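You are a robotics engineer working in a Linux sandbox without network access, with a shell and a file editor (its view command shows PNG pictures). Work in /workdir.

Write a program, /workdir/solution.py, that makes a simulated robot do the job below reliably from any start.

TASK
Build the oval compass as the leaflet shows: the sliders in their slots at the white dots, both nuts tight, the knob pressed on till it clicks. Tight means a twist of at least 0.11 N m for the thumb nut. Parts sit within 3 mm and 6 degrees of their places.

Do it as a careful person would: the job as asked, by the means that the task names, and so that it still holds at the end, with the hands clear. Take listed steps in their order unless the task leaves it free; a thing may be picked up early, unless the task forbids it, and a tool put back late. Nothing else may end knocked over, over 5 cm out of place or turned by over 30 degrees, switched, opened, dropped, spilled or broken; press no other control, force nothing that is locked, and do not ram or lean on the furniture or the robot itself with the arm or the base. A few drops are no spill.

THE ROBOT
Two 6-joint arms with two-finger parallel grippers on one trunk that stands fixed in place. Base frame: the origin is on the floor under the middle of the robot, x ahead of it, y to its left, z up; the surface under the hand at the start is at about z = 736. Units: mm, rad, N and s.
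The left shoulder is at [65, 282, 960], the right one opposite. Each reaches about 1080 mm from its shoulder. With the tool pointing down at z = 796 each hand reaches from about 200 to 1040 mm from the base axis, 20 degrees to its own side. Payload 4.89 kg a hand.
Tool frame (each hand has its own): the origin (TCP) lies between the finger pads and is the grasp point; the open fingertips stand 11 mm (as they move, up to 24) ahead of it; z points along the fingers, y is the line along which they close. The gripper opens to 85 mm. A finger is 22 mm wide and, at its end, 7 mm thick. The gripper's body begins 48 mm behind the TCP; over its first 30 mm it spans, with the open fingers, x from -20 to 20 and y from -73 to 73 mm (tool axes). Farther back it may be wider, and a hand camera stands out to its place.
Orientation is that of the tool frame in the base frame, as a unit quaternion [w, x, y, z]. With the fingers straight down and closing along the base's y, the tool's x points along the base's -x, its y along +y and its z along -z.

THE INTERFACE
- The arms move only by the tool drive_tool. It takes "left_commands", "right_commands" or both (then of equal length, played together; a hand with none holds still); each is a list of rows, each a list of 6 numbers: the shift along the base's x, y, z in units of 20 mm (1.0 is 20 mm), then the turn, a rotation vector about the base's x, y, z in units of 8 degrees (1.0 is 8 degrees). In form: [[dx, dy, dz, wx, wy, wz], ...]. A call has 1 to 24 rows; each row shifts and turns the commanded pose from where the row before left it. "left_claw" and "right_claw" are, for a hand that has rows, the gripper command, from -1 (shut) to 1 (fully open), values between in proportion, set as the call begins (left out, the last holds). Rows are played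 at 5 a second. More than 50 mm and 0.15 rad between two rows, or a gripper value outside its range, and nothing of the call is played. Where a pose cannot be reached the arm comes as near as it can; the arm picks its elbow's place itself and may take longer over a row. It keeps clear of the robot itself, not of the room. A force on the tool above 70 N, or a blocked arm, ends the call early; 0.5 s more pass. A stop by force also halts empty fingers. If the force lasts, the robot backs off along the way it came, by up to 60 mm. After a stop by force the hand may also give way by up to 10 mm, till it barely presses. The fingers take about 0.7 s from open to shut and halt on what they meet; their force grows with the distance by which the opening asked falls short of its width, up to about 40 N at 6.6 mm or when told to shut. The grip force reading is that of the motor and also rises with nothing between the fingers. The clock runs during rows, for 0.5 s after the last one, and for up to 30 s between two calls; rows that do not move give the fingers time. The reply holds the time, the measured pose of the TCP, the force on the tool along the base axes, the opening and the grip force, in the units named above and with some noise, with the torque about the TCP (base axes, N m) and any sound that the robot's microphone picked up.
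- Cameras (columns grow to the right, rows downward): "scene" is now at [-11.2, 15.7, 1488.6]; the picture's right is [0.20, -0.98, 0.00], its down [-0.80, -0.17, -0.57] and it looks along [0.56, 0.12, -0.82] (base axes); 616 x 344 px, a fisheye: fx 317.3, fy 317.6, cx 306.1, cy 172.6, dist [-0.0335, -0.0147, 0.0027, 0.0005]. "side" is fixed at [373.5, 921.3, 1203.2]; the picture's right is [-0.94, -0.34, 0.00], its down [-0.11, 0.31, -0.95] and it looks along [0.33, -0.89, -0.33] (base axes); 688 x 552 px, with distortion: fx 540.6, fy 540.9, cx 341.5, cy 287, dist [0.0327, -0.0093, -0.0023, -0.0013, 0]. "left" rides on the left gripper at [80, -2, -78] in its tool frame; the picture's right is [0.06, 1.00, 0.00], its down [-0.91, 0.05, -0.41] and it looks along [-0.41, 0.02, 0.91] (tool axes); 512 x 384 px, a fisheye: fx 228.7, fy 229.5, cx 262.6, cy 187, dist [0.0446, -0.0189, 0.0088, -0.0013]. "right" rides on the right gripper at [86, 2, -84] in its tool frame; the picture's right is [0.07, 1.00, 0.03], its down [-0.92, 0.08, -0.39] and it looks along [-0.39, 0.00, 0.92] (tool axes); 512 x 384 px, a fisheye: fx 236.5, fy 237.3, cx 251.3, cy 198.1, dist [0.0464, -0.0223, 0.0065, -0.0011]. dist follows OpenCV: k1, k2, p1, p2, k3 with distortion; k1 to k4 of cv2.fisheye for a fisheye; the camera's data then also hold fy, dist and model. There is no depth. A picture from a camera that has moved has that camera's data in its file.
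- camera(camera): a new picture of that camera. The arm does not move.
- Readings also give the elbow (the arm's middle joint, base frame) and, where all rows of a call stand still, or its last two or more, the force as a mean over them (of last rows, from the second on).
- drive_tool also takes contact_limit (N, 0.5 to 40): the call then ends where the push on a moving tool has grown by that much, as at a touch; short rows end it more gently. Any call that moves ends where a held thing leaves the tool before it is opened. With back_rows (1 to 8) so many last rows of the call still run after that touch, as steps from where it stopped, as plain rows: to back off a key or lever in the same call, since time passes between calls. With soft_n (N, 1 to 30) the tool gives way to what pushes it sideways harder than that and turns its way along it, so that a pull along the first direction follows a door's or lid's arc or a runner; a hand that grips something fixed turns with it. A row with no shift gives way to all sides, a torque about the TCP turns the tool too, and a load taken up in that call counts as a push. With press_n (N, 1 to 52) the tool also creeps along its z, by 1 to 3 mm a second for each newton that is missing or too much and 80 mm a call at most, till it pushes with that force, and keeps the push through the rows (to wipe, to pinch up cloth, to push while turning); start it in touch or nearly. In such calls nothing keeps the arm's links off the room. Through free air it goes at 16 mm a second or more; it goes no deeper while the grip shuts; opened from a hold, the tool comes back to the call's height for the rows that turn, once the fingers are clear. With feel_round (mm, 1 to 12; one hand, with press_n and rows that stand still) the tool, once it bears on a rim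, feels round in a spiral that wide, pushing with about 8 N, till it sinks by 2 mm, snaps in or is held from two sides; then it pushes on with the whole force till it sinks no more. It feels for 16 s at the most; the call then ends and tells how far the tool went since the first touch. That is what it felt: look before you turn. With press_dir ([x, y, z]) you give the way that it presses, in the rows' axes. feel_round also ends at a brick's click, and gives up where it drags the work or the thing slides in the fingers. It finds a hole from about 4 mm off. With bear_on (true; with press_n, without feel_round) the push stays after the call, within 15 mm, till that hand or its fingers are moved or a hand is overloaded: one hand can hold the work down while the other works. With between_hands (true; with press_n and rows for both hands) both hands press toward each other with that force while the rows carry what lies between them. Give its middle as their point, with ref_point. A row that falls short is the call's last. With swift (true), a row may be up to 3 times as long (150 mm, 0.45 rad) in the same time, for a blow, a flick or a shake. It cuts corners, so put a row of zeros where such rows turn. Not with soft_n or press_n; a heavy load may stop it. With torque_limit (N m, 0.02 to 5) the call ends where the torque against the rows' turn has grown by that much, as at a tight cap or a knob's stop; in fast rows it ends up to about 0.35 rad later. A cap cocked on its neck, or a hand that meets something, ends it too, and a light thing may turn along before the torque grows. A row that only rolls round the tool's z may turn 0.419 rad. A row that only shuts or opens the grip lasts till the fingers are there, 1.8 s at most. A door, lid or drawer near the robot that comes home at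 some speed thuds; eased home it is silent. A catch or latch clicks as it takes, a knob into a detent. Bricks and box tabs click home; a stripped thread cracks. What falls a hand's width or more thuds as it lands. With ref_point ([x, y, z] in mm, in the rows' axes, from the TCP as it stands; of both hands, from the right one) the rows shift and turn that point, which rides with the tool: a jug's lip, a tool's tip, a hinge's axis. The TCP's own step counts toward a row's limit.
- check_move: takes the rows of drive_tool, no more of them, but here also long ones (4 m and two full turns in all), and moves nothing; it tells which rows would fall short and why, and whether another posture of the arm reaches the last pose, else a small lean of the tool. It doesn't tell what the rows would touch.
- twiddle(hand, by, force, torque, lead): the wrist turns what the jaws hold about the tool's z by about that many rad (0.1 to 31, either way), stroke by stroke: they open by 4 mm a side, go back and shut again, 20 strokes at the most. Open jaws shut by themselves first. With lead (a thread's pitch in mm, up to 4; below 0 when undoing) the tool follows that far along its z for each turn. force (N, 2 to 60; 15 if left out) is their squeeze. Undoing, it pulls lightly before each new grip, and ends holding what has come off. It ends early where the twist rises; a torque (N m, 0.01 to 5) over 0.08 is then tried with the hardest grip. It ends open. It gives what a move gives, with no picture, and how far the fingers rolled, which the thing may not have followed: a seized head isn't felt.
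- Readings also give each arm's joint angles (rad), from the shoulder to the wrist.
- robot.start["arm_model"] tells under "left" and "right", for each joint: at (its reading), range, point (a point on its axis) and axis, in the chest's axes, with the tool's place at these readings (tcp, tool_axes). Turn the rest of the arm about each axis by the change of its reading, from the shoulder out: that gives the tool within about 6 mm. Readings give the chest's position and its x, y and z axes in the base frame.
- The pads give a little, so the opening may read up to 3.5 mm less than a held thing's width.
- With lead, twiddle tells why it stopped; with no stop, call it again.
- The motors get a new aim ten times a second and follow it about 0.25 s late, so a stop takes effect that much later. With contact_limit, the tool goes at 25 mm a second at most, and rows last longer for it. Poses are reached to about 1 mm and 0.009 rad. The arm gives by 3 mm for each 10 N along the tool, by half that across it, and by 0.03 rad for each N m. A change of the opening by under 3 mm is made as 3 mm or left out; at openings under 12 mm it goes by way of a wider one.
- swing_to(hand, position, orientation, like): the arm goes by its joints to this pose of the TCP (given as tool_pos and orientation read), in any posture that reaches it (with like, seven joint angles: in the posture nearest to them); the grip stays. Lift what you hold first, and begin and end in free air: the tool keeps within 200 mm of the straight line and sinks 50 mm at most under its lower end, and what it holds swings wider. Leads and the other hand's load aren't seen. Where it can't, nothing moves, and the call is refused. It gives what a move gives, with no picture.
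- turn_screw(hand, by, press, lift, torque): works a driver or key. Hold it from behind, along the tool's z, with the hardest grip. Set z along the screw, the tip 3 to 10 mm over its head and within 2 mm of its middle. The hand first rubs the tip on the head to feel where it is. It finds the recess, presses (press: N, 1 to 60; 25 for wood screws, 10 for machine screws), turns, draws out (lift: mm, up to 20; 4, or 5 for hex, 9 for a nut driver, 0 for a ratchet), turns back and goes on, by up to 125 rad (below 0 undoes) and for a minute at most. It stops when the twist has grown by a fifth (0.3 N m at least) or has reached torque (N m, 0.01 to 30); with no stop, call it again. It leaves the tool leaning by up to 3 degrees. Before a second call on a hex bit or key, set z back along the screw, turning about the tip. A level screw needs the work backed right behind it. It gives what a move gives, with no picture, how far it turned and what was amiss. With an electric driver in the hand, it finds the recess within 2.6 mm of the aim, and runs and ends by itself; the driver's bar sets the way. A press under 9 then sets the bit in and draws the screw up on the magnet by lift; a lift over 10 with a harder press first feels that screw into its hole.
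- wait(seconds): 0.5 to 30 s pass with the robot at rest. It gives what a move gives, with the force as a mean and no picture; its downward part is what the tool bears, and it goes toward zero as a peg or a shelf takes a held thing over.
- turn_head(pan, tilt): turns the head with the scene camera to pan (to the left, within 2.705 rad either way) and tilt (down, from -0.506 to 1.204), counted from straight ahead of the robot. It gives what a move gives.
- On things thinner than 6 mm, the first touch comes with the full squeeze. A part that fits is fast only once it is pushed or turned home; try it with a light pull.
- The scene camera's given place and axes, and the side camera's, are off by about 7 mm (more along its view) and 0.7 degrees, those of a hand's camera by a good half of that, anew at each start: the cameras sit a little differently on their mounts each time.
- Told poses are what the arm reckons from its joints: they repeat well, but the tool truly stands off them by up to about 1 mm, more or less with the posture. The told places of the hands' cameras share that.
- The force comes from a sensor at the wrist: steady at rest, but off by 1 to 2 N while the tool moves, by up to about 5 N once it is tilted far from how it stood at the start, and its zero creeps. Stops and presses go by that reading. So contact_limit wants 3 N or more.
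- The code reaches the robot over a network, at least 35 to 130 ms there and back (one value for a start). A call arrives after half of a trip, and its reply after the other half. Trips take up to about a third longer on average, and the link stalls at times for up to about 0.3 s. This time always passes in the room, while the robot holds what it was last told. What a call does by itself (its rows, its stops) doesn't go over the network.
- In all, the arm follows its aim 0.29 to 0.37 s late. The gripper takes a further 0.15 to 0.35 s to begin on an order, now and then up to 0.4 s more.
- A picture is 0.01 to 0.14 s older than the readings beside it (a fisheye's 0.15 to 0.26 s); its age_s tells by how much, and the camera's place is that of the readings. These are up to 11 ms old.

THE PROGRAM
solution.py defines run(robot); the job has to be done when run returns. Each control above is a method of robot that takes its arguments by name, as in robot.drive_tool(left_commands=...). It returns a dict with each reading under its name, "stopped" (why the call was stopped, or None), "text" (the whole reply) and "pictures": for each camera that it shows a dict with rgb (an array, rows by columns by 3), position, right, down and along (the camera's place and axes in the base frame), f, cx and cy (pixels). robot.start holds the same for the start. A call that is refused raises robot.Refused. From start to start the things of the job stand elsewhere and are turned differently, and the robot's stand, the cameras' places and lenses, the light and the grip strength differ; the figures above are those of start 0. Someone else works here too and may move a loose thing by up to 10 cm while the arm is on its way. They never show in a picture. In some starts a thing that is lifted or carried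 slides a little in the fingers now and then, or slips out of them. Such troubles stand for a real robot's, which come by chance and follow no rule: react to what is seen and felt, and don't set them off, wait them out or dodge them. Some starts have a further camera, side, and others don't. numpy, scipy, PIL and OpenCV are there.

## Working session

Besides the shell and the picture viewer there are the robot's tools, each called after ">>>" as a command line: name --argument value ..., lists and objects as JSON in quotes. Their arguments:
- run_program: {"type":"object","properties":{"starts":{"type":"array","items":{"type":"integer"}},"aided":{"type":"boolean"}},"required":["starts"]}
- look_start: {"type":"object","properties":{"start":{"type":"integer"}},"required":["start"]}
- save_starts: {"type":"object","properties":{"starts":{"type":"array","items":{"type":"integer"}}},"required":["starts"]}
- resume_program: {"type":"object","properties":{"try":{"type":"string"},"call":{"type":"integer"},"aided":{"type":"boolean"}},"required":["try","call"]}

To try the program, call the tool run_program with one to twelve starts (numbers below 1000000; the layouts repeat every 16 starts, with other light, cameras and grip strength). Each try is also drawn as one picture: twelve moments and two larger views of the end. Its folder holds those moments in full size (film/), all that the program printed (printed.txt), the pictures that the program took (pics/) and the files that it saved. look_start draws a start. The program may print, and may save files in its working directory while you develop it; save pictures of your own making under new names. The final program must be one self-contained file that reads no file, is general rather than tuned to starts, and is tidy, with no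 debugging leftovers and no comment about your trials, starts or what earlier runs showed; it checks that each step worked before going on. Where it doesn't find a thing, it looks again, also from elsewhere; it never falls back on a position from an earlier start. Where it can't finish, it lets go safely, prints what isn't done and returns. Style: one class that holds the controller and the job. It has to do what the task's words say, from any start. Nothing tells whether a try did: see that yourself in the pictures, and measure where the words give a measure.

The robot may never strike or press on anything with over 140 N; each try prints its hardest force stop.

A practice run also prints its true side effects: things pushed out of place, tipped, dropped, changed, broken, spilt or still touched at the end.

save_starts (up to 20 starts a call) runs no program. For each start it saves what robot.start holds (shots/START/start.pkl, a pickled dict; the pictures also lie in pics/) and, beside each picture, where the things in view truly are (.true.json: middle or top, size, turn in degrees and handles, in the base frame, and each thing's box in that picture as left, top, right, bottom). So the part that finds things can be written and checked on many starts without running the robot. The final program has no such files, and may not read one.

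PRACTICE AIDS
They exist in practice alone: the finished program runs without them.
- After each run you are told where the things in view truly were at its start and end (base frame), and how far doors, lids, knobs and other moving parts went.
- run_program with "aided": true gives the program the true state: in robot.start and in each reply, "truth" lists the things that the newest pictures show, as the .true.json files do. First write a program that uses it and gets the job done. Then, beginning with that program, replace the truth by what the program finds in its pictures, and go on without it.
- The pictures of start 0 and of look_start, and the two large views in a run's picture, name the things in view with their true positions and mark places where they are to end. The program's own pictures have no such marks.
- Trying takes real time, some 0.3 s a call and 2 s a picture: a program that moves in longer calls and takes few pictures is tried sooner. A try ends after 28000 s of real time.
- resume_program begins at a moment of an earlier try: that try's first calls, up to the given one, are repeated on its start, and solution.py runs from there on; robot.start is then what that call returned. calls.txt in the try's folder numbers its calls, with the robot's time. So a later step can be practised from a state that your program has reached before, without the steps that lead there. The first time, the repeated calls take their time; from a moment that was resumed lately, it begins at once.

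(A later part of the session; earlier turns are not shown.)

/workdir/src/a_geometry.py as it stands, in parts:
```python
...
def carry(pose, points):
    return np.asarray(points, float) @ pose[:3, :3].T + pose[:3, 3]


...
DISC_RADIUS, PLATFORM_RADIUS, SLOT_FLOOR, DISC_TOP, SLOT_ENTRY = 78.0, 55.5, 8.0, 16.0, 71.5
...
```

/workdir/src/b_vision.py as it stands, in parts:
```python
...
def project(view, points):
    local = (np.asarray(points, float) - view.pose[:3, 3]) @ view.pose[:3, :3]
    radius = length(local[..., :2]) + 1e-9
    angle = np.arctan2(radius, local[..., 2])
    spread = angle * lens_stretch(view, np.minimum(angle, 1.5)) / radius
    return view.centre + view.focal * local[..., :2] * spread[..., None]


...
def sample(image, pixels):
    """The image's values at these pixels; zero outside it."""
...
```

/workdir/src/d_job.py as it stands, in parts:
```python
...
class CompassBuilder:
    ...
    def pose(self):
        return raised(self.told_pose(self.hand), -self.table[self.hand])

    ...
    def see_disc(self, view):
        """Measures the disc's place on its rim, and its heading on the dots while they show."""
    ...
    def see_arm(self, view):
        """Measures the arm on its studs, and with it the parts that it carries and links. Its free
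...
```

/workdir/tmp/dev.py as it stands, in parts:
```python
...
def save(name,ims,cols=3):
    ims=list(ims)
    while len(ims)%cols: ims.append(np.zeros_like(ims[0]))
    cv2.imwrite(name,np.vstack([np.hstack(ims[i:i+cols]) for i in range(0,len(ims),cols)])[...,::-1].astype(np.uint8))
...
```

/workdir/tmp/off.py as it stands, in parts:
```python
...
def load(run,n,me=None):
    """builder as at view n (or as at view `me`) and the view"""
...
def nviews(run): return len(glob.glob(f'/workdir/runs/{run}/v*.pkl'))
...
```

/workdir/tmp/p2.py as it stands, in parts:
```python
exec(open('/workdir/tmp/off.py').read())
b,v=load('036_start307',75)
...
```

>>> run_program --starts '[312,313,314,315,316,317,318,319,320,321,322,323]'

```text
start 312: the program ran to its end; ended at 862 s after 396 calls; force stops 0; side effects: none; picture: runs/042_start312/film.png
truly, at the start (base frame, mm): slotted disc middle [846.0, 106.0, 743.0], turned -137.0 degrees; stud slider middle [869.0, -54.0, 750.0], turned 35.0 degrees; stud slider middle [699.0, -215.0, 750.0], turned 33.0 degrees; drawing arm middle [750.0, 104.0, 747.0], turned -77.0 degrees; collared pencil middle [928.0, -158.0, 790.0], turned -78.0 degrees; thumb nut middle [772.0, -56.0, 742.0], turned 144.0 degrees; thumb nut middle [802.0, -183.0, 742.0], turned -51.0 degrees; guide knob middle [588.0, 64.0, 744.0], turned 87.0 degrees; set case middle [649.0, -449.0, 740.0], turned -84.0 degrees; arm rest middle [813.0, 322.0, 743.0], turned -76.0 degrees; stem cap middle [724.0, 450.0, 762.0], turned -131.0 degrees; stem cap middle [691.0, 479.0, 762.0], turned -131.0 degrees; set case middle [662.0, -549.0, 740.0], turned -95.0 degrees; stem cap middle [748.0, 477.0, 762.0], turned -131.0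 degrees; case lid middle [873.0, -487.0, 742.0], turned -94.0 degrees; stem cap middle [715.0, 506.0, 762.0], turned -131.0 degrees
truly, at the end (base frame, mm): slotted disc middle [705.0, 48.0, 743.0], turned -140.0 degrees; stud slider middle [678.0, 81.0, 758.0], turned -50.0 degrees; stud slider middle [682.0, 28.0, 758.0], turned 40.0 degrees; drawing arm middle [683.0, 5.0, 761.0], turned -86.0 degrees; collared pencil middle [689.0, -71.0, 775.0], turned -61.0 degrees; thumb nut middle [678.0, 80.0, 766.0], turned 142.0 degrees; thumb nut middle [682.0, 28.0, 766.0], turned -59.0 degrees; guide knob middle [685.0, -13.0, 770.0], turned -83.0 degrees; set case middle [662.0, -549.0, 740.0], turned -95.0 degrees; set case middle [649.0, -449.0, 740.0], turned -84.0 degrees; stem cap middle [691.0, 479.0, 762.0], turned -131.0 degrees; stem cap middle [715.0, 506.0, 762.0], turned -131.0 degrees; stem cap middle [738.0, 533.0, 762.0], turned -131.0 degrees; stem cap middle [724.0, 450.0, 762.0], turned -131.0 degrees; peg block middle [731.0, 491.0, 747.0], turned -131.0 degrees; stem cap middle [748.0, 477.0, 762.0], turned -131.0 degrees
The compass is built.
views 72 real 667 cpu 26

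start 313: the program ran to its end; ended at 854 s after 371 calls; force stops 0; side effects: none; picture: runs/042_start313/film.png
truly, at the start (base frame, mm): slotted disc middle [499.0, 215.0, 752.0], turned 152.0 degrees; stud slider middle [671.0, 161.0, 758.0], turned -10.0 degrees; stud slider middle [797.0, 106.0, 758.0], turned 165.0 degrees; drawing arm middle [852.0, 235.0, 753.0], turned -70.0 degrees; collared pencil middle [844.0, 54.0, 795.0], turned -71.0 degrees; thumb nut middle [524.0, 69.0, 751.0], turned -105.0 degrees; thumb nut middle [705.0, 3.0, 751.0], turned -104.0 degrees; guide knob middle [640.0, 218.0, 753.0], turned 5.0 degrees; arm rest middle [662.0, 413.0, 753.0], turned -82.0 degrees; stem cap middle [553.0, 575.0, 772.0], turned -88.0 degrees; stem cap middle [597.0, 577.0, 772.0], turned -88.0 degrees; stem cap middle [552.0, 611.0, 772.0], turned -88.0 degrees; stem cap middle [596.0, 613.0, 772.0], turned -88.0 degrees; peg block middle [574.0, 612.0, 757.0], turned -88.0 degrees; set case middle [685.0, -339.0, 750.0], turned -84.0 degrees; stem cap middle [551.0, 647.0, 772.0], turned -88.0 degrees
truly, at the end (base frame, mm): slotted disc middle [528.0, 177.0, 752.0], turned 150.0 degrees; stud slider middle [548.0, 211.0, 766.0], turned 59.0 degrees; stud slider middle [504.0, 191.0, 766.0], turned 147.0 degrees; drawing arm middle [485.0, 182.0, 768.0], turned -155.0 degrees; collared pencil middle [421.0, 153.0, 781.0], turned 144.0 degrees; thumb nut middle [548.0, 211.0, 773.0], turned -164.0 degrees; thumb nut middle [504.0, 191.0, 773.0], turned 177.0 degrees; guide knob middle [469.0, 175.0, 777.0], turned -146.0 degrees; stem cap middle [553.0, 575.0, 772.0], turned -88.0 degrees; stem cap middle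 [552.0, 611.0, 772.0], turned -88.0 degrees; stem cap middle [551.0, 647.0, 772.0], turned -88.0 degrees; stem cap middle [597.0, 577.0, 772.0], turned -88.0 degrees; stem cap middle [596.0, 613.0, 772.0], turned -88.0 degrees; peg block middle [574.0, 612.0, 757.0], turned -88.0 degrees; stem cap middle [595.0, 649.0, 772.0], turned -88.0 degrees; arm rest middle [662.0, 413.0, 753.0], turned -82.0 degrees
The compass is built.
views 71 real 635 cpu 24

start 314: the program ran to its end; ended at 827 s after 371 calls; force stops 0; side effects: none; picture: runs/042_start314/film.png
truly, at the start (base frame, mm): slotted disc middle [820.0, 2.0, 750.0], turned -106.0 degrees; stud slider middle [758.0, -121.0, 756.0], turned -167.0 degrees; stud slider middle [757.0, -229.0, 756.0], turned -90.0 degrees; drawing arm middle [775.0, 212.0, 750.0], turned 152.0 degrees; collared pencil middle [834.0, -122.0, 793.0], turned -103.0 degrees; thumb nut middle [572.0, -34.0, 749.0], turned 83.0 degrees; thumb nut middle [655.0, -34.0, 749.0], turned 163.0 degrees; guide knob middle [636.0, -85.0, 751.0], turned -173.0 degrees; set case middle [640.0, -447.0, 747.0], turned -93.0 degrees; set case middle [591.0, -562.0, 747.0], turned -86.0 degrees; case lid middle [824.0, -509.0, 750.0], turned -98.0 degrees; pencil holder middle [834.0, -122.0, 759.0], turned -103.0 degrees; arm rest middle [855.0, 332.0, 751.0], turned -69.0 degrees; lead tube middle [802.0, 419.0, 780.0], turned -74.0 degrees; stem cap middle [666.0, 478.0, 769.0], turned -92.0 degrees; stem cap middle [710.0, 477.0, 769.0], turned -92.0 degrees
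truly, at the end (base frame, mm): slotted disc middle [680.0, 77.0, 750.0], turned -105.0 degrees; stud slider middle [643.0, 87.0, 763.0], turned 163.0 degrees; stud slider middle [672.0, 49.0, 763.0], turned -107.0 degrees; drawing arm middle [686.0, 33.0, 766.0], turned -52.0 degrees; collared pencil middle [728.0, -22.0, 779.0], turned -97.0 degrees; thumb nut middle [672.0, 49.0, 771.0], turned -175.0 degrees; thumb nut middle [643.0, 87.0, 771.0], turned -60.0 degrees; guide knob middle [696.0, 19.0, 775.0], turned 17.0 degrees; set case middle [591.0, -562.0, 747.0], turned -86.0 degrees; stem cap middle [668.0, 550.0, 769.0], turned -92.0 degrees; stem cap middle [667.0, 514.0, 769.0], turned -92.0 degrees; stem cap middle [666.0, 478.0, 769.0], turned -92.0 degrees; set case middle [640.0, -447.0, 747.0], turned -93.0 degrees; peg block middle [689.0, 513.0, 754.0], turned -92.0 degrees; stem cap middle [712.0, 549.0, 769.0], turned -92.0 degrees; stem cap middle [711.0, 513.0, 769.0], turned -92.0 degrees
The compass is built.
views 69 real 620 cpu 23

start 315: the program ran to its end; ended at 896 s after 413 calls; force stops 0; side effects: none; picture: runs/042_start315/film.png
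truly, at the start (base frame, mm): slotted disc middle [814.0, 137.0, 749.0], turned -135.0 degrees; stud slider middle [774.0, -172.0, 755.0], turned -129.0 degrees; stud slider middle [588.0, -128.0, 755.0], turned 103.0 degrees; drawing arm middle [769.0, -5.0, 754.0], turned -92.0 degrees; collared pencil middle [938.0, -41.0, 796.0], turned -109.0 degrees; thumb nut middle [730.0, -16.0, 748.0], turned -155.0 degrees; thumb nut middle [843.0, -72.0, 748.0], turned -149.0 degrees; guide knob middle [584.0, 19.0, 750.0], turned 52.0 degrees; set case middle [747.0, -406.0, 745.0], turned -92.0 degrees; set case middle [756.0, -512.0, 745.0], turned -84.0 degrees; stem cap middle [627.0, 476.0, 767.0], turned -123.0 degrees; stem cap middle [590.0, 500.0, 767.0], turned -123.0 degrees; stem cap middle [647.0, 506.0, 767.0], turned -123.0 degrees; case lid middle [938.0, -372.0, 748.0], turned -83.0 degrees; stem cap middle [610.0, 530.0, 767.0], turned -123.0 degrees; arm rest middle [802.0, 364.0, 749.0], turned -93.0 degrees
truly, at the end (base frame, mm): slotted disc middle [651.0, 131.0, 749.0], turned -123.0 degrees; stud slider middle [616.0, 154.0, 764.0], turned 146.0 degrees; stud slider middle [634.0, 105.0, 764.0], turned 54.0 degrees; drawing arm middle [641.0, 82.0, 766.0], turned -71.0 degrees; collared pencil middle [666.0, 9.0, 781.0], turned -101.0 degrees; thumb nut middle [616.0, 154.0, 772.0], turned -173.0 degrees; thumb nut middle [634.0, 105.0, 772.0], turned -164.0 degrees; guide knob middle [647.0, 64.0, 776.0], turned 101.0 degrees; stem cap middle [590.0, 500.0, 767.0], turned -123.0 degrees; stem cap middle [610.0, 530.0, 767.0], turned -123.0 degrees; stem cap middle [630.0, 560.0, 767.0], turned -123.0 degrees; stem cap middle [627.0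, 476.0, 767.0], turned -123.0 degrees; stem cap middle [647.0, 506.0, 767.0], turned -123.0 degrees; peg block middle [628.0, 518.0, 752.0], turned -123.0 degrees; stem cap middle [666.0, 536.0, 767.0], turned -123.0 degrees; lead tube middle [776.0, 482.0, 778.0], turned -31.0 degrees
The compass is built.
views 75 real 666 cpu 27

start 316: the program ran to its end; ended at 970 s after 422 calls; force stops 0; side effects: none; picture: runs/042_start316/film.png
truly, at the start (base frame, mm): slotted disc middle [891.0, 87.0, 740.0], turned -39.0 degrees; stud slider middle [674.0, 38.0, 746.0], turned -86.0 degrees; stud slider middle [789.0, -214.0, 746.0], turned -49.0 degrees; drawing arm middle [830.0, 21.0, 752.0], turned -117.0 degrees; collared pencil middle [874.0, -156.0, 786.0], turned -89.0 degrees; thumb nut middle [634.0, -53.0, 739.0], turned -54.0 degrees; thumb nut middle [867.0, -263.0, 739.0], turned 83.0 degrees; guide knob middle [687.0, -55.0, 741.0], turned 55.0 degrees; set case middle [710.0, -479.0, 736.0], turned -85.0 degrees; set case middle [718.0, -581.0, 736.0], turned -95.0 degrees; arm rest middle [775.0, 314.0, 740.0], turned -98.0 degrees; lead tube middle [784.0, 463.0, 773.0], turned -82.0 degrees; peg block middle [653.0, 439.0, 743.0], turned -46.0 degrees; stem cap middle [644.0, 480.0, 758.0], turned -46.0 degrees; lead tube middle [829.0, 470.0, 773.0], turned -82.0 degrees; lead tube middle [777.0, 510.0, 773.0], turned -82.0 degrees
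truly, at the end (base frame, mm): slotted disc middle [601.0, 171.0, 740.0], turned -64.0 degrees; stud slider middle [564.0, 154.0, 755.0], turned -154.0 degrees; stud slider middle [615.0, 144.0, 754.0], turned 113.0 degrees; drawing arm middle [638.0, 140.0, 757.0], turned -11.0 degrees; collared pencil middle [711.0, 125.0, 771.0], turned -73.0 degrees; thumb nut middle [564.0, 154.0, 763.0], turned 175.0 degrees; thumb nut middle [615.0, 144.0, 762.0], turned -62.0 degrees; guide knob middle [656.0, 136.0, 767.0], turned 160.0 degrees; peg block middle [653.0, 439.0, 743.0], turned -46.0 degrees; set case middle [710.0, -479.0, 736.0], turned -85.0 degrees; set case middle [718.0, -581.0, 736.0], turned -95.0 degrees; lead tube middle [777.0, 510.0, 773.0], turned -82.0 degrees; display stand middle [760.0, 667.0, 785.0], turned -140.0 degrees; lead tube middle [784.0, 463.0, 773.0], turned -82.0 degrees; lead tube middle [822.0, 517.0, 773.0], turned -82.0 degrees; lead tube middle [829.0, 470.0, 773.0], turned -82.0 degrees
The compass is built.
views 77 real 717 cpu 27

start 317: the program ran to its end; ended at 942 s after 432 calls; force stops 0; side effects: none; picture: runs/042_start317/film.png
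truly, at the start (base frame, mm): slotted disc middle [762.0, 190.0, 753.0], turned -39.0 degrees; stud slider middle [601.0, 20.0, 760.0], turned -4.0 degrees; stud slider middle [761.0, -82.0, 760.0], turned -89.0 degrees; drawing arm middle [847.0, 231.0, 765.0], turned -2.0 degrees; collared pencil middle [881.0, -13.0, 800.0], turned -83.0 degrees; thumb nut middle [953.0, 149.0, 752.0], turned -89.0 degrees; thumb nut middle [800.0, -133.0, 752.0], turned -13.0 degrees; guide knob middle [782.0, 33.0, 754.0], turned -4.0 degrees; set case middle [811.0, -345.0, 750.0], turned -91.0 degrees; set case middle [792.0, -455.0, 750.0], turned -82.0 degrees; stem cap middle [716.0, 512.0, 772.0], turned -61.0 degrees; stem cap middle [699.0, 544.0, 772.0], turned -61.0 degrees; stem cap middle [682.0, 575.0, 772.0], turned -61.0 degrees; stem cap middle [755.0, 533.0, 772.0], turned -61.0 degrees; peg block middle [718.0, 554.0, 757.0], turned -61.0 degrees; stem cap middle [738.0, 565.0, 772.0], turned -61.0 degrees
truly, at the end (base frame, mm): slotted disc middle [649.0, 123.0, 753.0], turned -61.0 degrees; stud slider middle [613.0, 102.0, 768.0], turned 29.0 degrees; stud slider middle [665.0, 95.0, 768.0], turned -61.0 degrees; drawing arm middle [689.0, 93.0, 770.0], turned -6.0 degrees; collared pencil middle [763.0, 85.0, 784.0], turned -88.0 degrees; thumb nut middle [613.0, 102.0, 776.0], turned 28.0 degrees; thumb nut middle [665.0, 95.0, 776.0], turned 139.0 degrees; guide knob middle [707.0, 92.0, 780.0], turned -69.0 degrees; stem cap middle [682.0, 575.0, 772.0], turned -61.0 degrees; stem cap middle [699.0, 544.0, 772.0], turned -61.0 degrees; stem cap middle [716.0, 512.0, 772.0], turned -61.0 degrees; stem cap middle [720.0, 596.0, 772.0], turned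 -61.0 degrees; peg block middle [718.0, 554.0, 757.0], turned -61.0 degrees; stem cap middle [738.0, 565.0, 772.0], turned -61.0 degrees; stem cap middle [755.0, 533.0, 772.0], turned -61.0 degrees; set case middle [792.0, -455.0, 750.0], turned -82.0 degrees
The compass is built.
views 76 real 694 cpu 27

start 318: the program ran to its end; ended at 716 s after 337 calls; force stops 0; side effects: none; picture: runs/042_start318/film.png
truly, at the start (base frame, mm): slotted disc middle [583.0, 26.0, 754.0], turned -14.0 degrees; stud slider middle [664.0, -72.0, 760.0], turned 120.0 degrees; stud slider middle [718.0, -104.0, 760.0], turned 63.0 degrees; drawing arm middle [877.0, -10.0, 754.0], turned -1.0 degrees; collared pencil middle [915.0, -150.0, 798.0], turned -62.0 degrees; thumb nut middle [789.0, -124.0, 753.0], turned 100.0 degrees; thumb nut middle [633.0, -126.0, 753.0], turned 60.0 degrees; guide knob middle [735.0, 25.0, 758.0], turned -68.0 degrees; stem cap middle [713.0, 425.0, 773.0], turned -125.0 degrees; arm rest middle [803.0, 228.0, 755.0], turned -108.0 degrees; lead tube middle [865.0, 376.0, 788.0], turned -75.0 degrees; stem cap middle [676.0, 450.0, 773.0], turned -125.0 degrees; stem cap middle [733.0, 455.0, 773.0], turned -125.0 degrees; lead tube middle [853.0, 422.0, 788.0], turned -75.0 degrees; stem cap middle [697.0, 480.0, 773.0], turned -125.0 degrees; stem cap middle [754.0, 484.0, 773.0], turned -125.0 degrees
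truly, at the end (base frame, mm): slotted disc middle [584.0, 25.0, 754.0], turned -13.0 degrees; stud slider middle [575.0, -13.0, 768.0], turned -102.0 degrees; stud slider middle [612.0, 18.0, 768.0], turned -16.0 degrees; drawing arm middle [629.0, 34.0, 770.0], turned 42.0 degrees; collared pencil middle [682.0, 83.0, 784.0], turned -48.0 degrees; thumb nut middle [612.0, 18.0, 775.0], turned -120.0 degrees; thumb nut middle [575.0, -13.0, 775.0], turned -149.0 degrees; guide knob middle [642.0, 46.0, 780.0], turned -61.0 degrees; set case middle [649.0, -576.0, 751.0], turned -85.0 degrees; stem cap middle [676.0, 450.0, 773.0], turned -125.0 degrees; set case middle [654.0, -465.0, 751.0], turned -100.0 degrees; stem cap middle [697.0, 480.0, 773.0], turned -125.0 degrees; stem cap middle [718.0, 509.0, 773.0], turned -125.0 degrees; stem cap middle [713.0, 425.0, 773.0], turned -125.0 degrees; peg block middle [715.0, 467.0, 758.0], turned -125.0 degrees; stem cap middle [733.0, 455.0, 773.0], turned -125.0 degrees
The compass is built.
views 65 real 553 cpu 22

start 319: the program ran to its end; ended at 889 s after 412 calls; force stops 0; side effects: none; picture: runs/042_start319/film.png
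truly, at the start (base frame, mm): slotted disc middle [785.0, -10.0, 746.0], turned -29.0 degrees; stud slider middle [643.0, -165.0, 751.0], turned 97.0 degrees; stud slider middle [670.0, -97.0, 751.0], turned 126.0 degrees; drawing arm middle [679.0, 205.0, 758.0], turned 116.0 degrees; collared pencil middle [910.0, -200.0, 788.0], turned -79.0 degrees; thumb nut middle [653.0, -43.0, 745.0], turned -26.0 degrees; thumb nut middle [626.0, 51.0, 745.0], turned -140.0 degrees; guide knob middle [738.0, -197.0, 746.0], turned -44.0 degrees; set case middle [652.0, -520.0, 743.0], turned -91.0 degrees; arm rest middle [704.0, 222.0, 747.0], turned -123.0 degrees; case lid middle [844.0, -501.0, 745.0], turned -84.0 degrees; set case middle [670.0, -605.0, 743.0], turned -91.0 degrees; stem cap middle [611.0, 394.0, 765.0], turned -87.0 degrees; stem cap middle [655.0, 397.0, 765.0], turned -87.0 degrees; pencil holder middle [910.0, -200.0, 755.0], turned -79.0 degrees; stem cap middle [609.0, 430.0, 765.0], turned -87.0 degrees
truly, at the end (base frame, mm): slotted disc middle [734.0, 27.0, 746.0], turned -65.0 degrees; stud slider middle [747.0, 1.0, 759.0], turned 114.0 degrees; stud slider middle [701.0, 10.0, 759.0], turned -155.0 degrees; drawing arm middle [768.0, -2.0, 761.0], turned -10.0 degrees; collared pencil middle [836.0, -15.0, 774.0], turned -38.0 degrees; thumb nut middle [701.0, 10.0, 766.0], turned -116.0 degrees; thumb nut middle [747.0, 1.0, 766.0], turned 155.0 degrees; guide knob middle [784.0, -5.0, 770.0], turned 177.0 degrees; stem cap middle [607.0, 466.0, 765.0], turned -87.0 degrees; stem cap middle [609.0, 430.0, 765.0], turned -87.0 degrees; stem cap middle [651.0, 468.0, 765.0], turned -87.0 degrees; stem cap middle [611.0, 394.0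, 765.0], turned -87.0 degrees; stem cap middle [653.0, 432.0, 765.0], turned -87.0 degrees; set case middle [652.0, -520.0, 743.0], turned -91.0 degrees; peg block middle [631.0, 431.0, 750.0], turned -87.0 degrees; stem cap middle [655.0, 397.0, 765.0], turned -87.0 degrees
The compass is built.
views 74 real 692 cpu 25

start 320: the program ran to its end; ended at 915 s after 417 calls; force stops 0; side effects: none; picture: runs/042_start320/film.png
truly, at the start (base frame, mm): slotted disc middle [915.0, 199.0, 744.0], turned -2.0 degrees; stud slider middle [778.0, 159.0, 751.0], turned -134.0 degrees; stud slider middle [506.0, 56.0, 751.0], turned 107.0 degrees; drawing arm middle [604.0, 100.0, 745.0], turned -100.0 degrees; collared pencil middle [904.0, 25.0, 792.0], turned -118.0 degrees; thumb nut middle [817.0, -25.0, 743.0], turned 115.0 degrees; thumb nut middle [631.0, -87.0, 743.0], turned -121.0 degrees; guide knob middle [686.0, 127.0, 745.0], turned -164.0 degrees; set case middle [725.0, -381.0, 740.0], turned -89.0 degrees; set case middle [717.0, -488.0, 740.0], turned -89.0 degrees; stem cap middle [719.0, 476.0, 762.0], turned -87.0 degrees; case lid middle [918.0, -396.0, 743.0], turned -91.0 degrees; stem cap middle [717.0, 512.0, 762.0], turned -87.0 degrees; stem cap middle [763.0, 478.0, 762.0], turned -87.0 degrees; stem cap middle [715.0, 548.0, 762.0], turned -87.0 degrees; arm rest middle [786.0, 323.0, 744.0], turned -80.0 degrees
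truly, at the end (base frame, mm): slotted disc middle [703.0, 48.0, 744.0], turned 59.0 degrees; stud slider middle [741.0, 27.0, 759.0], turned 149.0 degrees; stud slider middle [720.0, 76.0, 759.0], turned 58.0 degrees; drawing arm middle [708.0, 98.0, 762.0], turned 115.0 degrees; collared pencil middle [676.0, 169.0, 776.0], turned -107.0 degrees; thumb nut middle [740.0, 27.0, 768.0], turned -131.0 degrees; thumb nut middle [720.0, 76.0, 767.0], turned -3.0 degrees; guide knob middle [701.0, 115.0, 772.0], turned 171.0 degrees; stem cap middle [715.0, 548.0, 762.0], turned -87.0 degrees; stem cap middle [717.0, 512.0, 762.0], turned -87.0 degrees; stem cap middle [719.0, 476.0, 762.0], turned -87.0 degrees; set case middle [717.0, -488.0, 740.0], turned -89.0 degrees; peg block middle [739.0, 513.0, 747.0], turned -87.0 degrees; stem cap middle [759.0, 550.0, 762.0], turned -87.0 degrees; stem cap middle [761.0, 514.0, 762.0], turned -87.0 degrees; stem cap middle [763.0, 478.0, 762.0], turned -87.0 degrees
The compass is built.
views 73 real 694 cpu 25

start 321: the program ran to its end; ended at 940 s after 427 calls; force stops 0; side effects: none; picture: runs/042_start321/film.png
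truly, at the start (base frame, mm): slotted disc middle [811.0, 299.0, 745.0], turned 167.0 degrees; stud slider middle [670.0, 244.0, 751.0], turned 150.0 degrees; stud slider middle [674.0, -80.0, 751.0], turned 0.0 degrees; drawing arm middle [611.0, 103.0, 745.0], turned -84.0 degrees; collared pencil middle [931.0, 15.0, 791.0], turned -58.0 degrees; thumb nut middle [730.0, 70.0, 744.0], turned -17.0 degrees; thumb nut middle [898.0, 117.0, 744.0], turned 171.0 degrees; guide knob middle [787.0, 79.0, 746.0], turned -45.0 degrees; set case middle [702.0, -337.0, 741.0], turned -87.0 degrees; stem cap middle [622.0, 541.0, 763.0], turned -84.0 degrees; arm rest middle [683.0, 425.0, 745.0], turned -53.0 degrees; stem cap middle [666.0, 545.0, 763.0], turned -84.0 degrees; set case middle [725.0, -433.0, 741.0], turned -90.0 degrees; stem cap middle [662.0, 581.0, 763.0], turned -84.0 degrees; case lid middle [909.0, -319.0, 744.0], turned -98.0 degrees; peg block middle [640.0, 579.0, 748.0], turned -84.0 degrees
truly, at the end (base frame, mm): slotted disc middle [633.0, 149.0, 745.0], turned 172.0 degrees; stud slider middle [639.0, 190.0, 759.0], turned -98.0 degrees; stud slider middle [603.0, 153.0, 759.0], turned -9.0 degrees; drawing arm middle [585.0, 136.0, 762.0], turned -134.0 degrees; collared pencil middle [532.0, 83.0, 776.0], turned -74.0 degrees; thumb nut middle [602.0, 153.0, 767.0], turned 155.0 degrees; thumb nut middle [639.0, 190.0, 767.0], turned 17.0 degrees; guide knob middle [573.0, 123.0, 772.0], turned 110.0 degrees; stem cap middle [622.0, 541.0, 763.0], turned -84.0 degrees; stem cap middle [666.0, 545.0, 763.0], turned -84.0 degrees; stem cap middle [662.0, 581.0, 763.0], turned -84.0 degrees; peg block middle [640.0, 579.0, 748.0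], turned -84.0 degrees; arm rest middle [683.0, 425.0, 745.0], turned -53.0 degrees; lead tube middle [764.0, 591.0, 776.0], turned -42.0 degrees; set case middle [725.0, -433.0, 741.0], turned -90.0 degrees; lead tube middle [798.0, 561.0, 776.0], turned -42.0 degrees
first slider: the jaws did not close on the slider
The compass is built.
views 78 real 696 cpu 27

start 322: the program ran to its end; ended at 913 s after 413 calls; force stops 0; side effects: none; picture: runs/042_start322/film.png
truly, at the start (base frame, mm): slotted disc middle [912.0, 114.0, 755.0], turned -94.0 degrees; stud slider middle [769.0, -45.0, 761.0], turned 61.0 degrees; stud slider middle [711.0, -157.0, 761.0], turned 137.0 degrees; drawing arm middle [662.0, 82.0, 755.0], turned -150.0 degrees; collared pencil middle [1048.0, -105.0, 802.0], turned -90.0 degrees; thumb nut middle [807.0, -86.0, 754.0], turned 167.0 degrees; thumb nut middle [902.0, -179.0, 754.0], turned -63.0 degrees; guide knob middle [788.0, 30.0, 756.0], turned 55.0 degrees; set case middle [726.0, -456.0, 751.0], turned -100.0 degrees; arm rest middle [849.0, 299.0, 756.0], turned -83.0 degrees; stem cap middle [790.0, 419.0, 773.0], turned -56.0 degrees; stem cap middle [770.0, 449.0, 773.0], turned -56.0 degrees; set case middle [740.0, -563.0, 751.0], turned -93.0 degrees; stem cap middle [750.0, 479.0, 773.0], turned -56.0 degrees; stem cap middle [827.0, 443.0, 773.0], turned -56.0 degrees; peg block middle [788.0, 461.0, 758.0], turned -56.0 degrees
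truly, at the end (base frame, mm): slotted disc middle [656.0, 102.0, 755.0], turned -96.0 degrees; stud slider middle [615.0, 106.0, 770.0], turned -9.0 degrees; stud slider middle [653.0, 71.0, 770.0], turned -98.0 degrees; drawing arm middle [670.0, 54.0, 772.0], turned -44.0 degrees; collared pencil middle [726.0, 1.0, 787.0], turned -108.0 degrees; thumb nut middle [615.0, 106.0, 778.0], turned 138.0 degrees; thumb nut middle [653.0, 71.0, 778.0], turned -64.0 degrees; guide knob middle [683.0, 41.0, 782.0], turned 86.0 degrees; stem cap middle [750.0, 479.0, 773.0], turned -56.0 degrees; set case middle [726.0, -456.0, 751.0], turned -100.0 degrees; set case middle [740.0, -563.0, 751.0], turned -93.0 degrees; stem cap middle [770.0, 449.0, 773.0], turned -56.0 degrees; stem cap middle [787.0, 503.0, 773.0], turned -56.0 degrees; stem cap middle [790.0, 419.0, 773.0], turned -56.0 degrees; peg block middle [788.0, 461.0, 758.0], turned -56.0 degrees; stem cap middle [807.0, 473.0, 773.0], turned -56.0 degrees
The compass is built.
views 72 real 704 cpu 25

start 323: the program ran to its end; ended at 914 s after 429 calls; force stops 0; side effects: none; picture: runs/042_start323/film.png
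truly, at the start (base frame, mm): slotted disc middle [802.0, 49.0, 755.0], turned -11.0 degrees; stud slider middle [557.0, -118.0, 761.0], turned 166.0 degrees; stud slider middle [733.0, -264.0, 761.0], turned 156.0 degrees; drawing arm middle [802.0, 256.0, 755.0], turned -27.0 degrees; collared pencil middle [916.0, -240.0, 798.0], turned -104.0 degrees; thumb nut middle [834.0, -201.0, 754.0], turned 91.0 degrees; thumb nut middle [710.0, -307.0, 754.0], turned -65.0 degrees; guide knob middle [576.0, -285.0, 756.0], turned -22.0 degrees; arm rest middle [841.0, 175.0, 757.0], turned -107.0 degrees; stem cap middle [723.0, 363.0, 774.0], turned -74.0 degrees; stem cap middle [766.0, 375.0, 774.0], turned -74.0 degrees; stem cap middle [714.0, 397.0, 774.0], turned -74.0 degrees; lead tube middle [888.0, 331.0, 790.0], turned -40.0 degrees; set case middle [677.0, -559.0, 752.0], turned -105.0 degrees; stem cap middle [756.0, 409.0, 774.0], turned -74.0 degrees; peg block middle [735.0, 403.0, 759.0], turned -74.0 degrees
truly, at the end (base frame, mm): slotted disc middle [696.0, 2.0, 755.0], turned -1.0 degrees; stud slider middle [695.0, -37.0, 769.0], turned -91.0 degrees; stud slider middle [726.0, 1.0, 769.0], turned 176.0 degrees; drawing arm middle [738.0, 18.0, 771.0], turned 52.0 degrees; collared pencil middle [781.0, 73.0, 784.0], turned -99.0 degrees; thumb nut middle [695.0, -37.0, 776.0], turned -12.0 degrees; thumb nut middle [726.0, 1.0, 776.0], turned -166.0 degrees; guide knob middle [749.0, 32.0, 780.0], turned -126.0 degrees; set case middle [677.0, -559.0, 752.0], turned -105.0 degrees; stem cap middle [704.0, 432.0, 774.0], turned -74.0 degrees; set case middle [678.0, -662.0, 752.0], turned -92.0 degrees; stem cap middle [714.0, 397.0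, 774.0], turned -74.0 degrees; stem cap middle [746.0, 444.0, 774.0], turned -74.0 degrees; stem cap middle [723.0, 363.0, 774.0], turned -74.0 degrees; peg block middle [735.0, 403.0, 759.0], turned -74.0 degrees; stem cap middle [756.0, 409.0, 774.0], turned -74.0 degrees
knob: the knob left the fingers
The compass is built.
views 77 real 696 cpu 26
```

View /workdir/runs/042_start320/film.png

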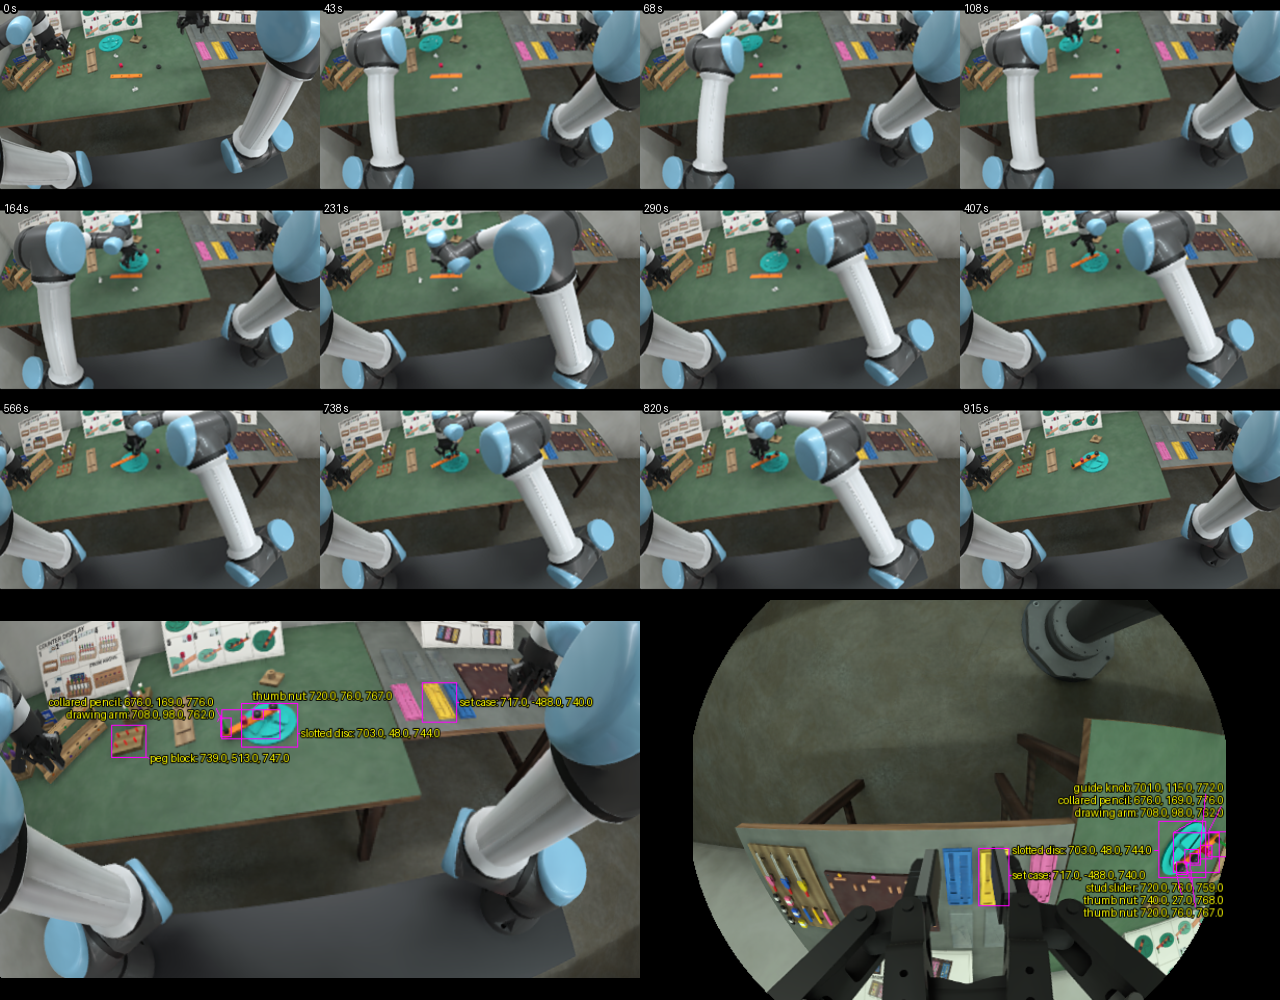

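```bash
cd /workdir && cat runs/042_start320/printed.txt | cut -c1-200; for r in 313 317 318 319 320; do echo == $r; grep -E "see_slider|see_arm|nudge" runs/042_start$r/log.txt | sed -E 's/ +/ /g; s/\(v[0-9]+.*-> //' | cut -c1-100; done
```

```text
The compass is built.
views 73 real 694 cpu 25
== 313
111 239 see_slider True slider <[557.7 225.3 7.6] h61.4 t0.0>(20.96, inf)
117 255 nudge (slider, <[547.7 206.9 7.6] h61.6 t0.0>, <[ 0. 0. 12.] h90.0 t0.0>, 6.00) -> None 
119 258 see_slider True slider <[547.7 207.2 7.6] h61.6 t0.0>(0.39, inf)
144 316 see_slider True slider <[505. 186.7 7.6] h151.6 t0.0>(0.39, 0.20)
166 373 see_arm True arm <[485.3 177.8 15.5] h-155.3 t0.7>(0.46, 0.30)
176 393 see_arm True arm <[485.2 177.8 15.2] h-155.2 t1.4>(0.63, 0.59)
228 520 see_arm True arm <[484. 183.3 15.7] h-159.9 t0.2>(0.46, 0.95)
238 541 see_arm True arm <[484.1 183.1 15.7] h-159.9 t0.2>(0.54, 0.95)
294 672 see_arm True arm <[486.2 181.1 15.5] h-154.3 t0.5>(1.66, 2.11)
300 687 nudge (arm, <[483.5 182.5 15.7] h-156.4 t0.0>, <[17.5 0. 9. ] h0.0 t0.0>, 6.00) -> None 
302 693 see_arm True arm <[484.1 182.7 15.7] h-156.0 t0.2>(0.72, 0.20)
324 740 see_arm True arm <[483.7 182.8 15.6] h-156.0 t0.3>(0.80, 0.15)
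336 770 see_arm True arm <[484.7 182.3 15.6] h-155.5 t0.3>(0.75, 0.17)
346 790 see_arm True arm <[485.1 182.6 15.7] h-155.5 t0.2>(1.11, 0.30)
357 818 see_arm True arm <[484.6 182.3 15.6] h-155.5 t0.4>(1.35, 0.37)
368 846 see_arm True arm <[485.4 182.4 15.8] h-155.6 t0.1>(1.43, 0.31)
370 849 see_arm True arm <[485.6 182.7 15.8] h-155.6 t0.1>(1.15, 0.33)
== 317
132 272 see_slider True slider <[615. 110.5 8.3] h-159.2 t0.0>(0.96, inf)
138 285 nudge (slider, <[614.2 110. 8.3] h-159.2 t0.0>, <[ 0. 0. 12.] h90.0 t0.0>, 6.00) -> None 
140 289 see_slider True slider <[614.2 110.2 8.3] h-159.2 t0.0>(0.23, inf)
165 347 see_slider True slider <[664.3 95.9 8.3] h-69.2 t0.0>(0.23, 0.07)
185 392 see_arm True arm <[686.3 89.6 17.1] h-16.4 t0.2>(0.34, 0.34)
209 448 see_arm True arm <[686.8 89. 16.8] h-16.1 t0.6>(0.39, 0.19)
273 595 see_arm True arm <[687. 87.6 17. ] h-17.8 t0.2>(1.63, 0.35)
279 608 nudge (arm, <[686.9 88.4 17.1] h-16.1 t0.0>, <[17.5 0. 9. ] h0.0 t0.0>, 6.00) -> None 
281 612 see_arm True arm <[686.4 87.9 17.1] h-16.6 t0.1>(0.42, 0.39)
294 644 see_arm True arm <[685.2 88.6 17.4] h-16.9 t0.6>(0.66, 0.76)
357 778 see_arm True arm <[685.9 93. 17.2] h-7.8 t0.2>(0.61, 0.90)
379 825 see_arm True arm <[685.9 93.3 17.4] h-7.8 t0.5>(0.84, 1.00)
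389 848 see_arm True arm <[685.7 93.4 17.2] h-7.7 t0.2>(0.60, 0.97)
400 868 see_arm True arm <[686.3 92.9 17.3] h-7.4 t0.3>(0.65, 0.45)
410 892 see_arm True arm <[686.7 93. 17.3] h-7.3 t0.5>(1.07, 0.45)
420 915 see_arm True arm <[685.5 93.1 17.4] h-7.4 t0.7>(2.04, 0.78)
422 918 see_arm True arm <[685.2 93.1 17.4] h-7.5 t0.7>(1.69, 0.76)
428 930 nudge (arm, <[687.2 92.3 17.1] h-7.8 t0.0>, <[17.5 0. 15. ] h0.0 t0.0>, 18.00) -> None 
430 935 see_arm True arm <[687.2 93.6 17.4] h-6.4 t0.8>(0.36, 0.51)
== 318
100 200 see_slider True slider <[572.6 -13.7 8. ] h-104.1 t0.0>(0.39, inf)
123 244 see_slider True slider <[611. 18.6 8. ] h-13.9 t0.0>(0.39, 0.63)
143 287 see_arm True arm <[627.7 32.8 16.2] h40.3 t0.7>(0.63, 0.83)
153 306 see_arm True arm <[627.8 33.3 16.1] h40.3 t1.0>(0.32, 0.68)
212 438 see_arm True arm <[629.6 32. 16.3] h38.2 t0.3>(0.94, 0.61)
222 458 see_arm True arm <[629.4 32.2 16.3] h38.2 t0.3>(0.87, 0.61)
286 600 see_arm True arm <[627.9 33.3 16.4] h41.5 t0.2>(0.57, 0.40)
296 620 see_arm True arm <[628.1 33.4 16.3] h41.5 t0.4>(0.59, 0.23)
306 643 see_arm True arm <[627.3 33.1 16.3] h42.1 t0.4>(0.32, 0.61)
316 663 see_arm True arm <[627.3 33.5 16.3] h42.2 t0.3>(0.71, 0.79)
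327 688 see_arm True arm <[627.8 33.8 16.3] h42.1 t0.5>(1.03, 0.49)
334 708 see_arm True arm <[627.5 33.8 16.4] h42.1 t0.2>(0.59, 0.72)
336 710 see_arm True arm <[627.3 33.7 16.3] h42.2 t0.3>(0.72, 0.70)
== 319
117 236 see_slider True slider <[697.7 6.8 7.5] h-149.1 t0.0>(1.47, inf)
123 248 nudge (slider, <[698.9 7.7 7.5] h-149.0 t0.0>, <[ 0. 0. 12.] h90.0 t0.0>, 6.00) -> None 
125 250 see_slider True slider <[699.1 7.4 7.5] h-149.2 t0.0>(0.16, inf)
156 308 see_slider True slider <[746.1 4.4 7.5] h-58.3 t0.0>(0.16, 0.75)
186 379 see_arm True arm <[767.7 2.2 15.5] h-4.4 t0.2>(0.09, 0.26)
196 399 see_arm True arm <[768.2 2. 15.3] h-4.4 t0.7>(0.23, 0.20)
257 538 see_arm True arm <[768.1 0.2 15.6] h-6.1 t0.1>(1.26, 0.69)
263 551 nudge (arm, <[768. -0.4 15.5] h-5.8 t0.0>, <[17.5 0. 9. ] h0.0 t0.0>, 6.00) -> None 
265 555 see_arm True arm <[767.8 -1.1 15.6] h-6.6 t0.1>(0.78, 0.11)
275 577 see_arm True arm <[767.8 -0.9 15.5] h-6.6 t0.2>(0.88, 0.18)
341 729 see_arm True arm <[767.6 -2.3 15.6] h-10.3 t0.3>(0.29, 1.08)
366 786 see_arm True arm <[766.9 -2.7 15.6] h-10.4 t0.2>(0.29, 0.77)
376 809 see_arm True arm <[766.3 -3. 15.5] h-10.8 t0.1>(0.21, 1.07)
387 830 see_arm True arm <[766.9 -2.6 15.5] h-10.3 t0.0>(0.43, 0.67)
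398 856 see_arm True arm <[767.1 -2.7 15.7] h-10.3 t0.3>(1.36, 0.43)
408 879 see_arm True arm <[766.9 -2.8 15.7] h-10.3 t0.4>(0.77, 0.48)
410 882 see_arm True arm <[766.8 -2.7 15.6] h-10.3 t0.3>(0.45, 0.66)
== 320
142 300 see_slider True slider <[739.4 26.6 8.5] h-32.5 t0.0>(0.26, inf)
166 352 see_slider True slider <[719.8 75.7 8.5] h57.5 t0.0>(0.26, 0.89)
172 365 nudge (slider, <[720. 76.6 8.5] h57.6 t0.0>, <[ 0. 0. 12.] h90.0 t0.0>, 6.00) -> None 
174 369 see_slider True slider <[720. 76.6 8.5] h57.5 t0.0>(0.26, 0.13)
192 411 see_arm True arm <[711.4 98.6 17.7] h111.4 t0.1>(0.81, 0.39)
202 429 see_arm True arm <[710.7 99.3 17.5] h111.2 t0.5>(0.17, 0.12)
274 596 see_arm True arm <[709.3 98.8 17.7] h112.3 t0.1>(0.45, 0.21)
285 619 see_arm True arm <[709.6 98. 18. ] h112.2 t0.7>(0.75, 0.66)
353 773 see_arm True arm <[709.4 96.8 18. ] h115.1 t0.7>(1.98, 1.13)
359 787 nudge (arm, <[709.3 98.1 17.6] h113.2 t0.0>, <[17.5 0. 9. ] h0.0 t0.0>, 6.00) -> None 
361 791 see_arm True arm <[708.6 97.7 18. ] h113.7 t0.7>(0.16, 0.47)
372 813 see_arm True arm <[708.7 98.1 17.8] h113.7 t0.4>(0.23, 0.35)
382 833 see_arm True arm <[708.3 96.6 17.9] h114.9 t0.6>(0.88, 0.15)
391 850 see_arm True arm <[708.4 97.6 17.9] h114.3 t0.6>(0.36, 0.38)
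404 885 see_arm True arm <[708.8 96.6 17.4] h114.0 t0.6>(0.77, 0.47)
414 907 see_arm True arm <[708.7 96.4 17.4] h114.7 t0.6>(0.28, 0.32)
416 909 see_arm True arm <[708.1 97.2 17.5] h114.7 t0.4>(0.08, 0.28)
```

```bash
cd /workdir && cat > tmp/s1.py <<'EOF'
exec(open('/workdir/tmp/off.py').read())
ims=[]
for r in (312,313,315,317,318,320):
    run=f'042_start{r}'
    for n in (nviews(run)-1,nviews(run)-2):
        b,v=load(run,n); b.see_disc(v); b.see_arm(v)
        g=np.dstack([*np.meshgrid(np.arange(-80,80,0.5),np.arange(80,-80,-0.5)),np.full((320,320),DISC_TOP)])
        im=sample(v.rgb,project(v,carry(b.disc.pose,g*b.scale))).astype(np.uint8).copy()
        e=carry(inv(b.disc.pose),v.pose[:3,3]).round()
        cv2.putText(im,f'{r} {e}',(2,12),0,0.4,(255,255,0)); ims.append(im)
save('tmp/x.png',ims,4)
EOF
python tmp/s1.py
```

```text
(no output)
```

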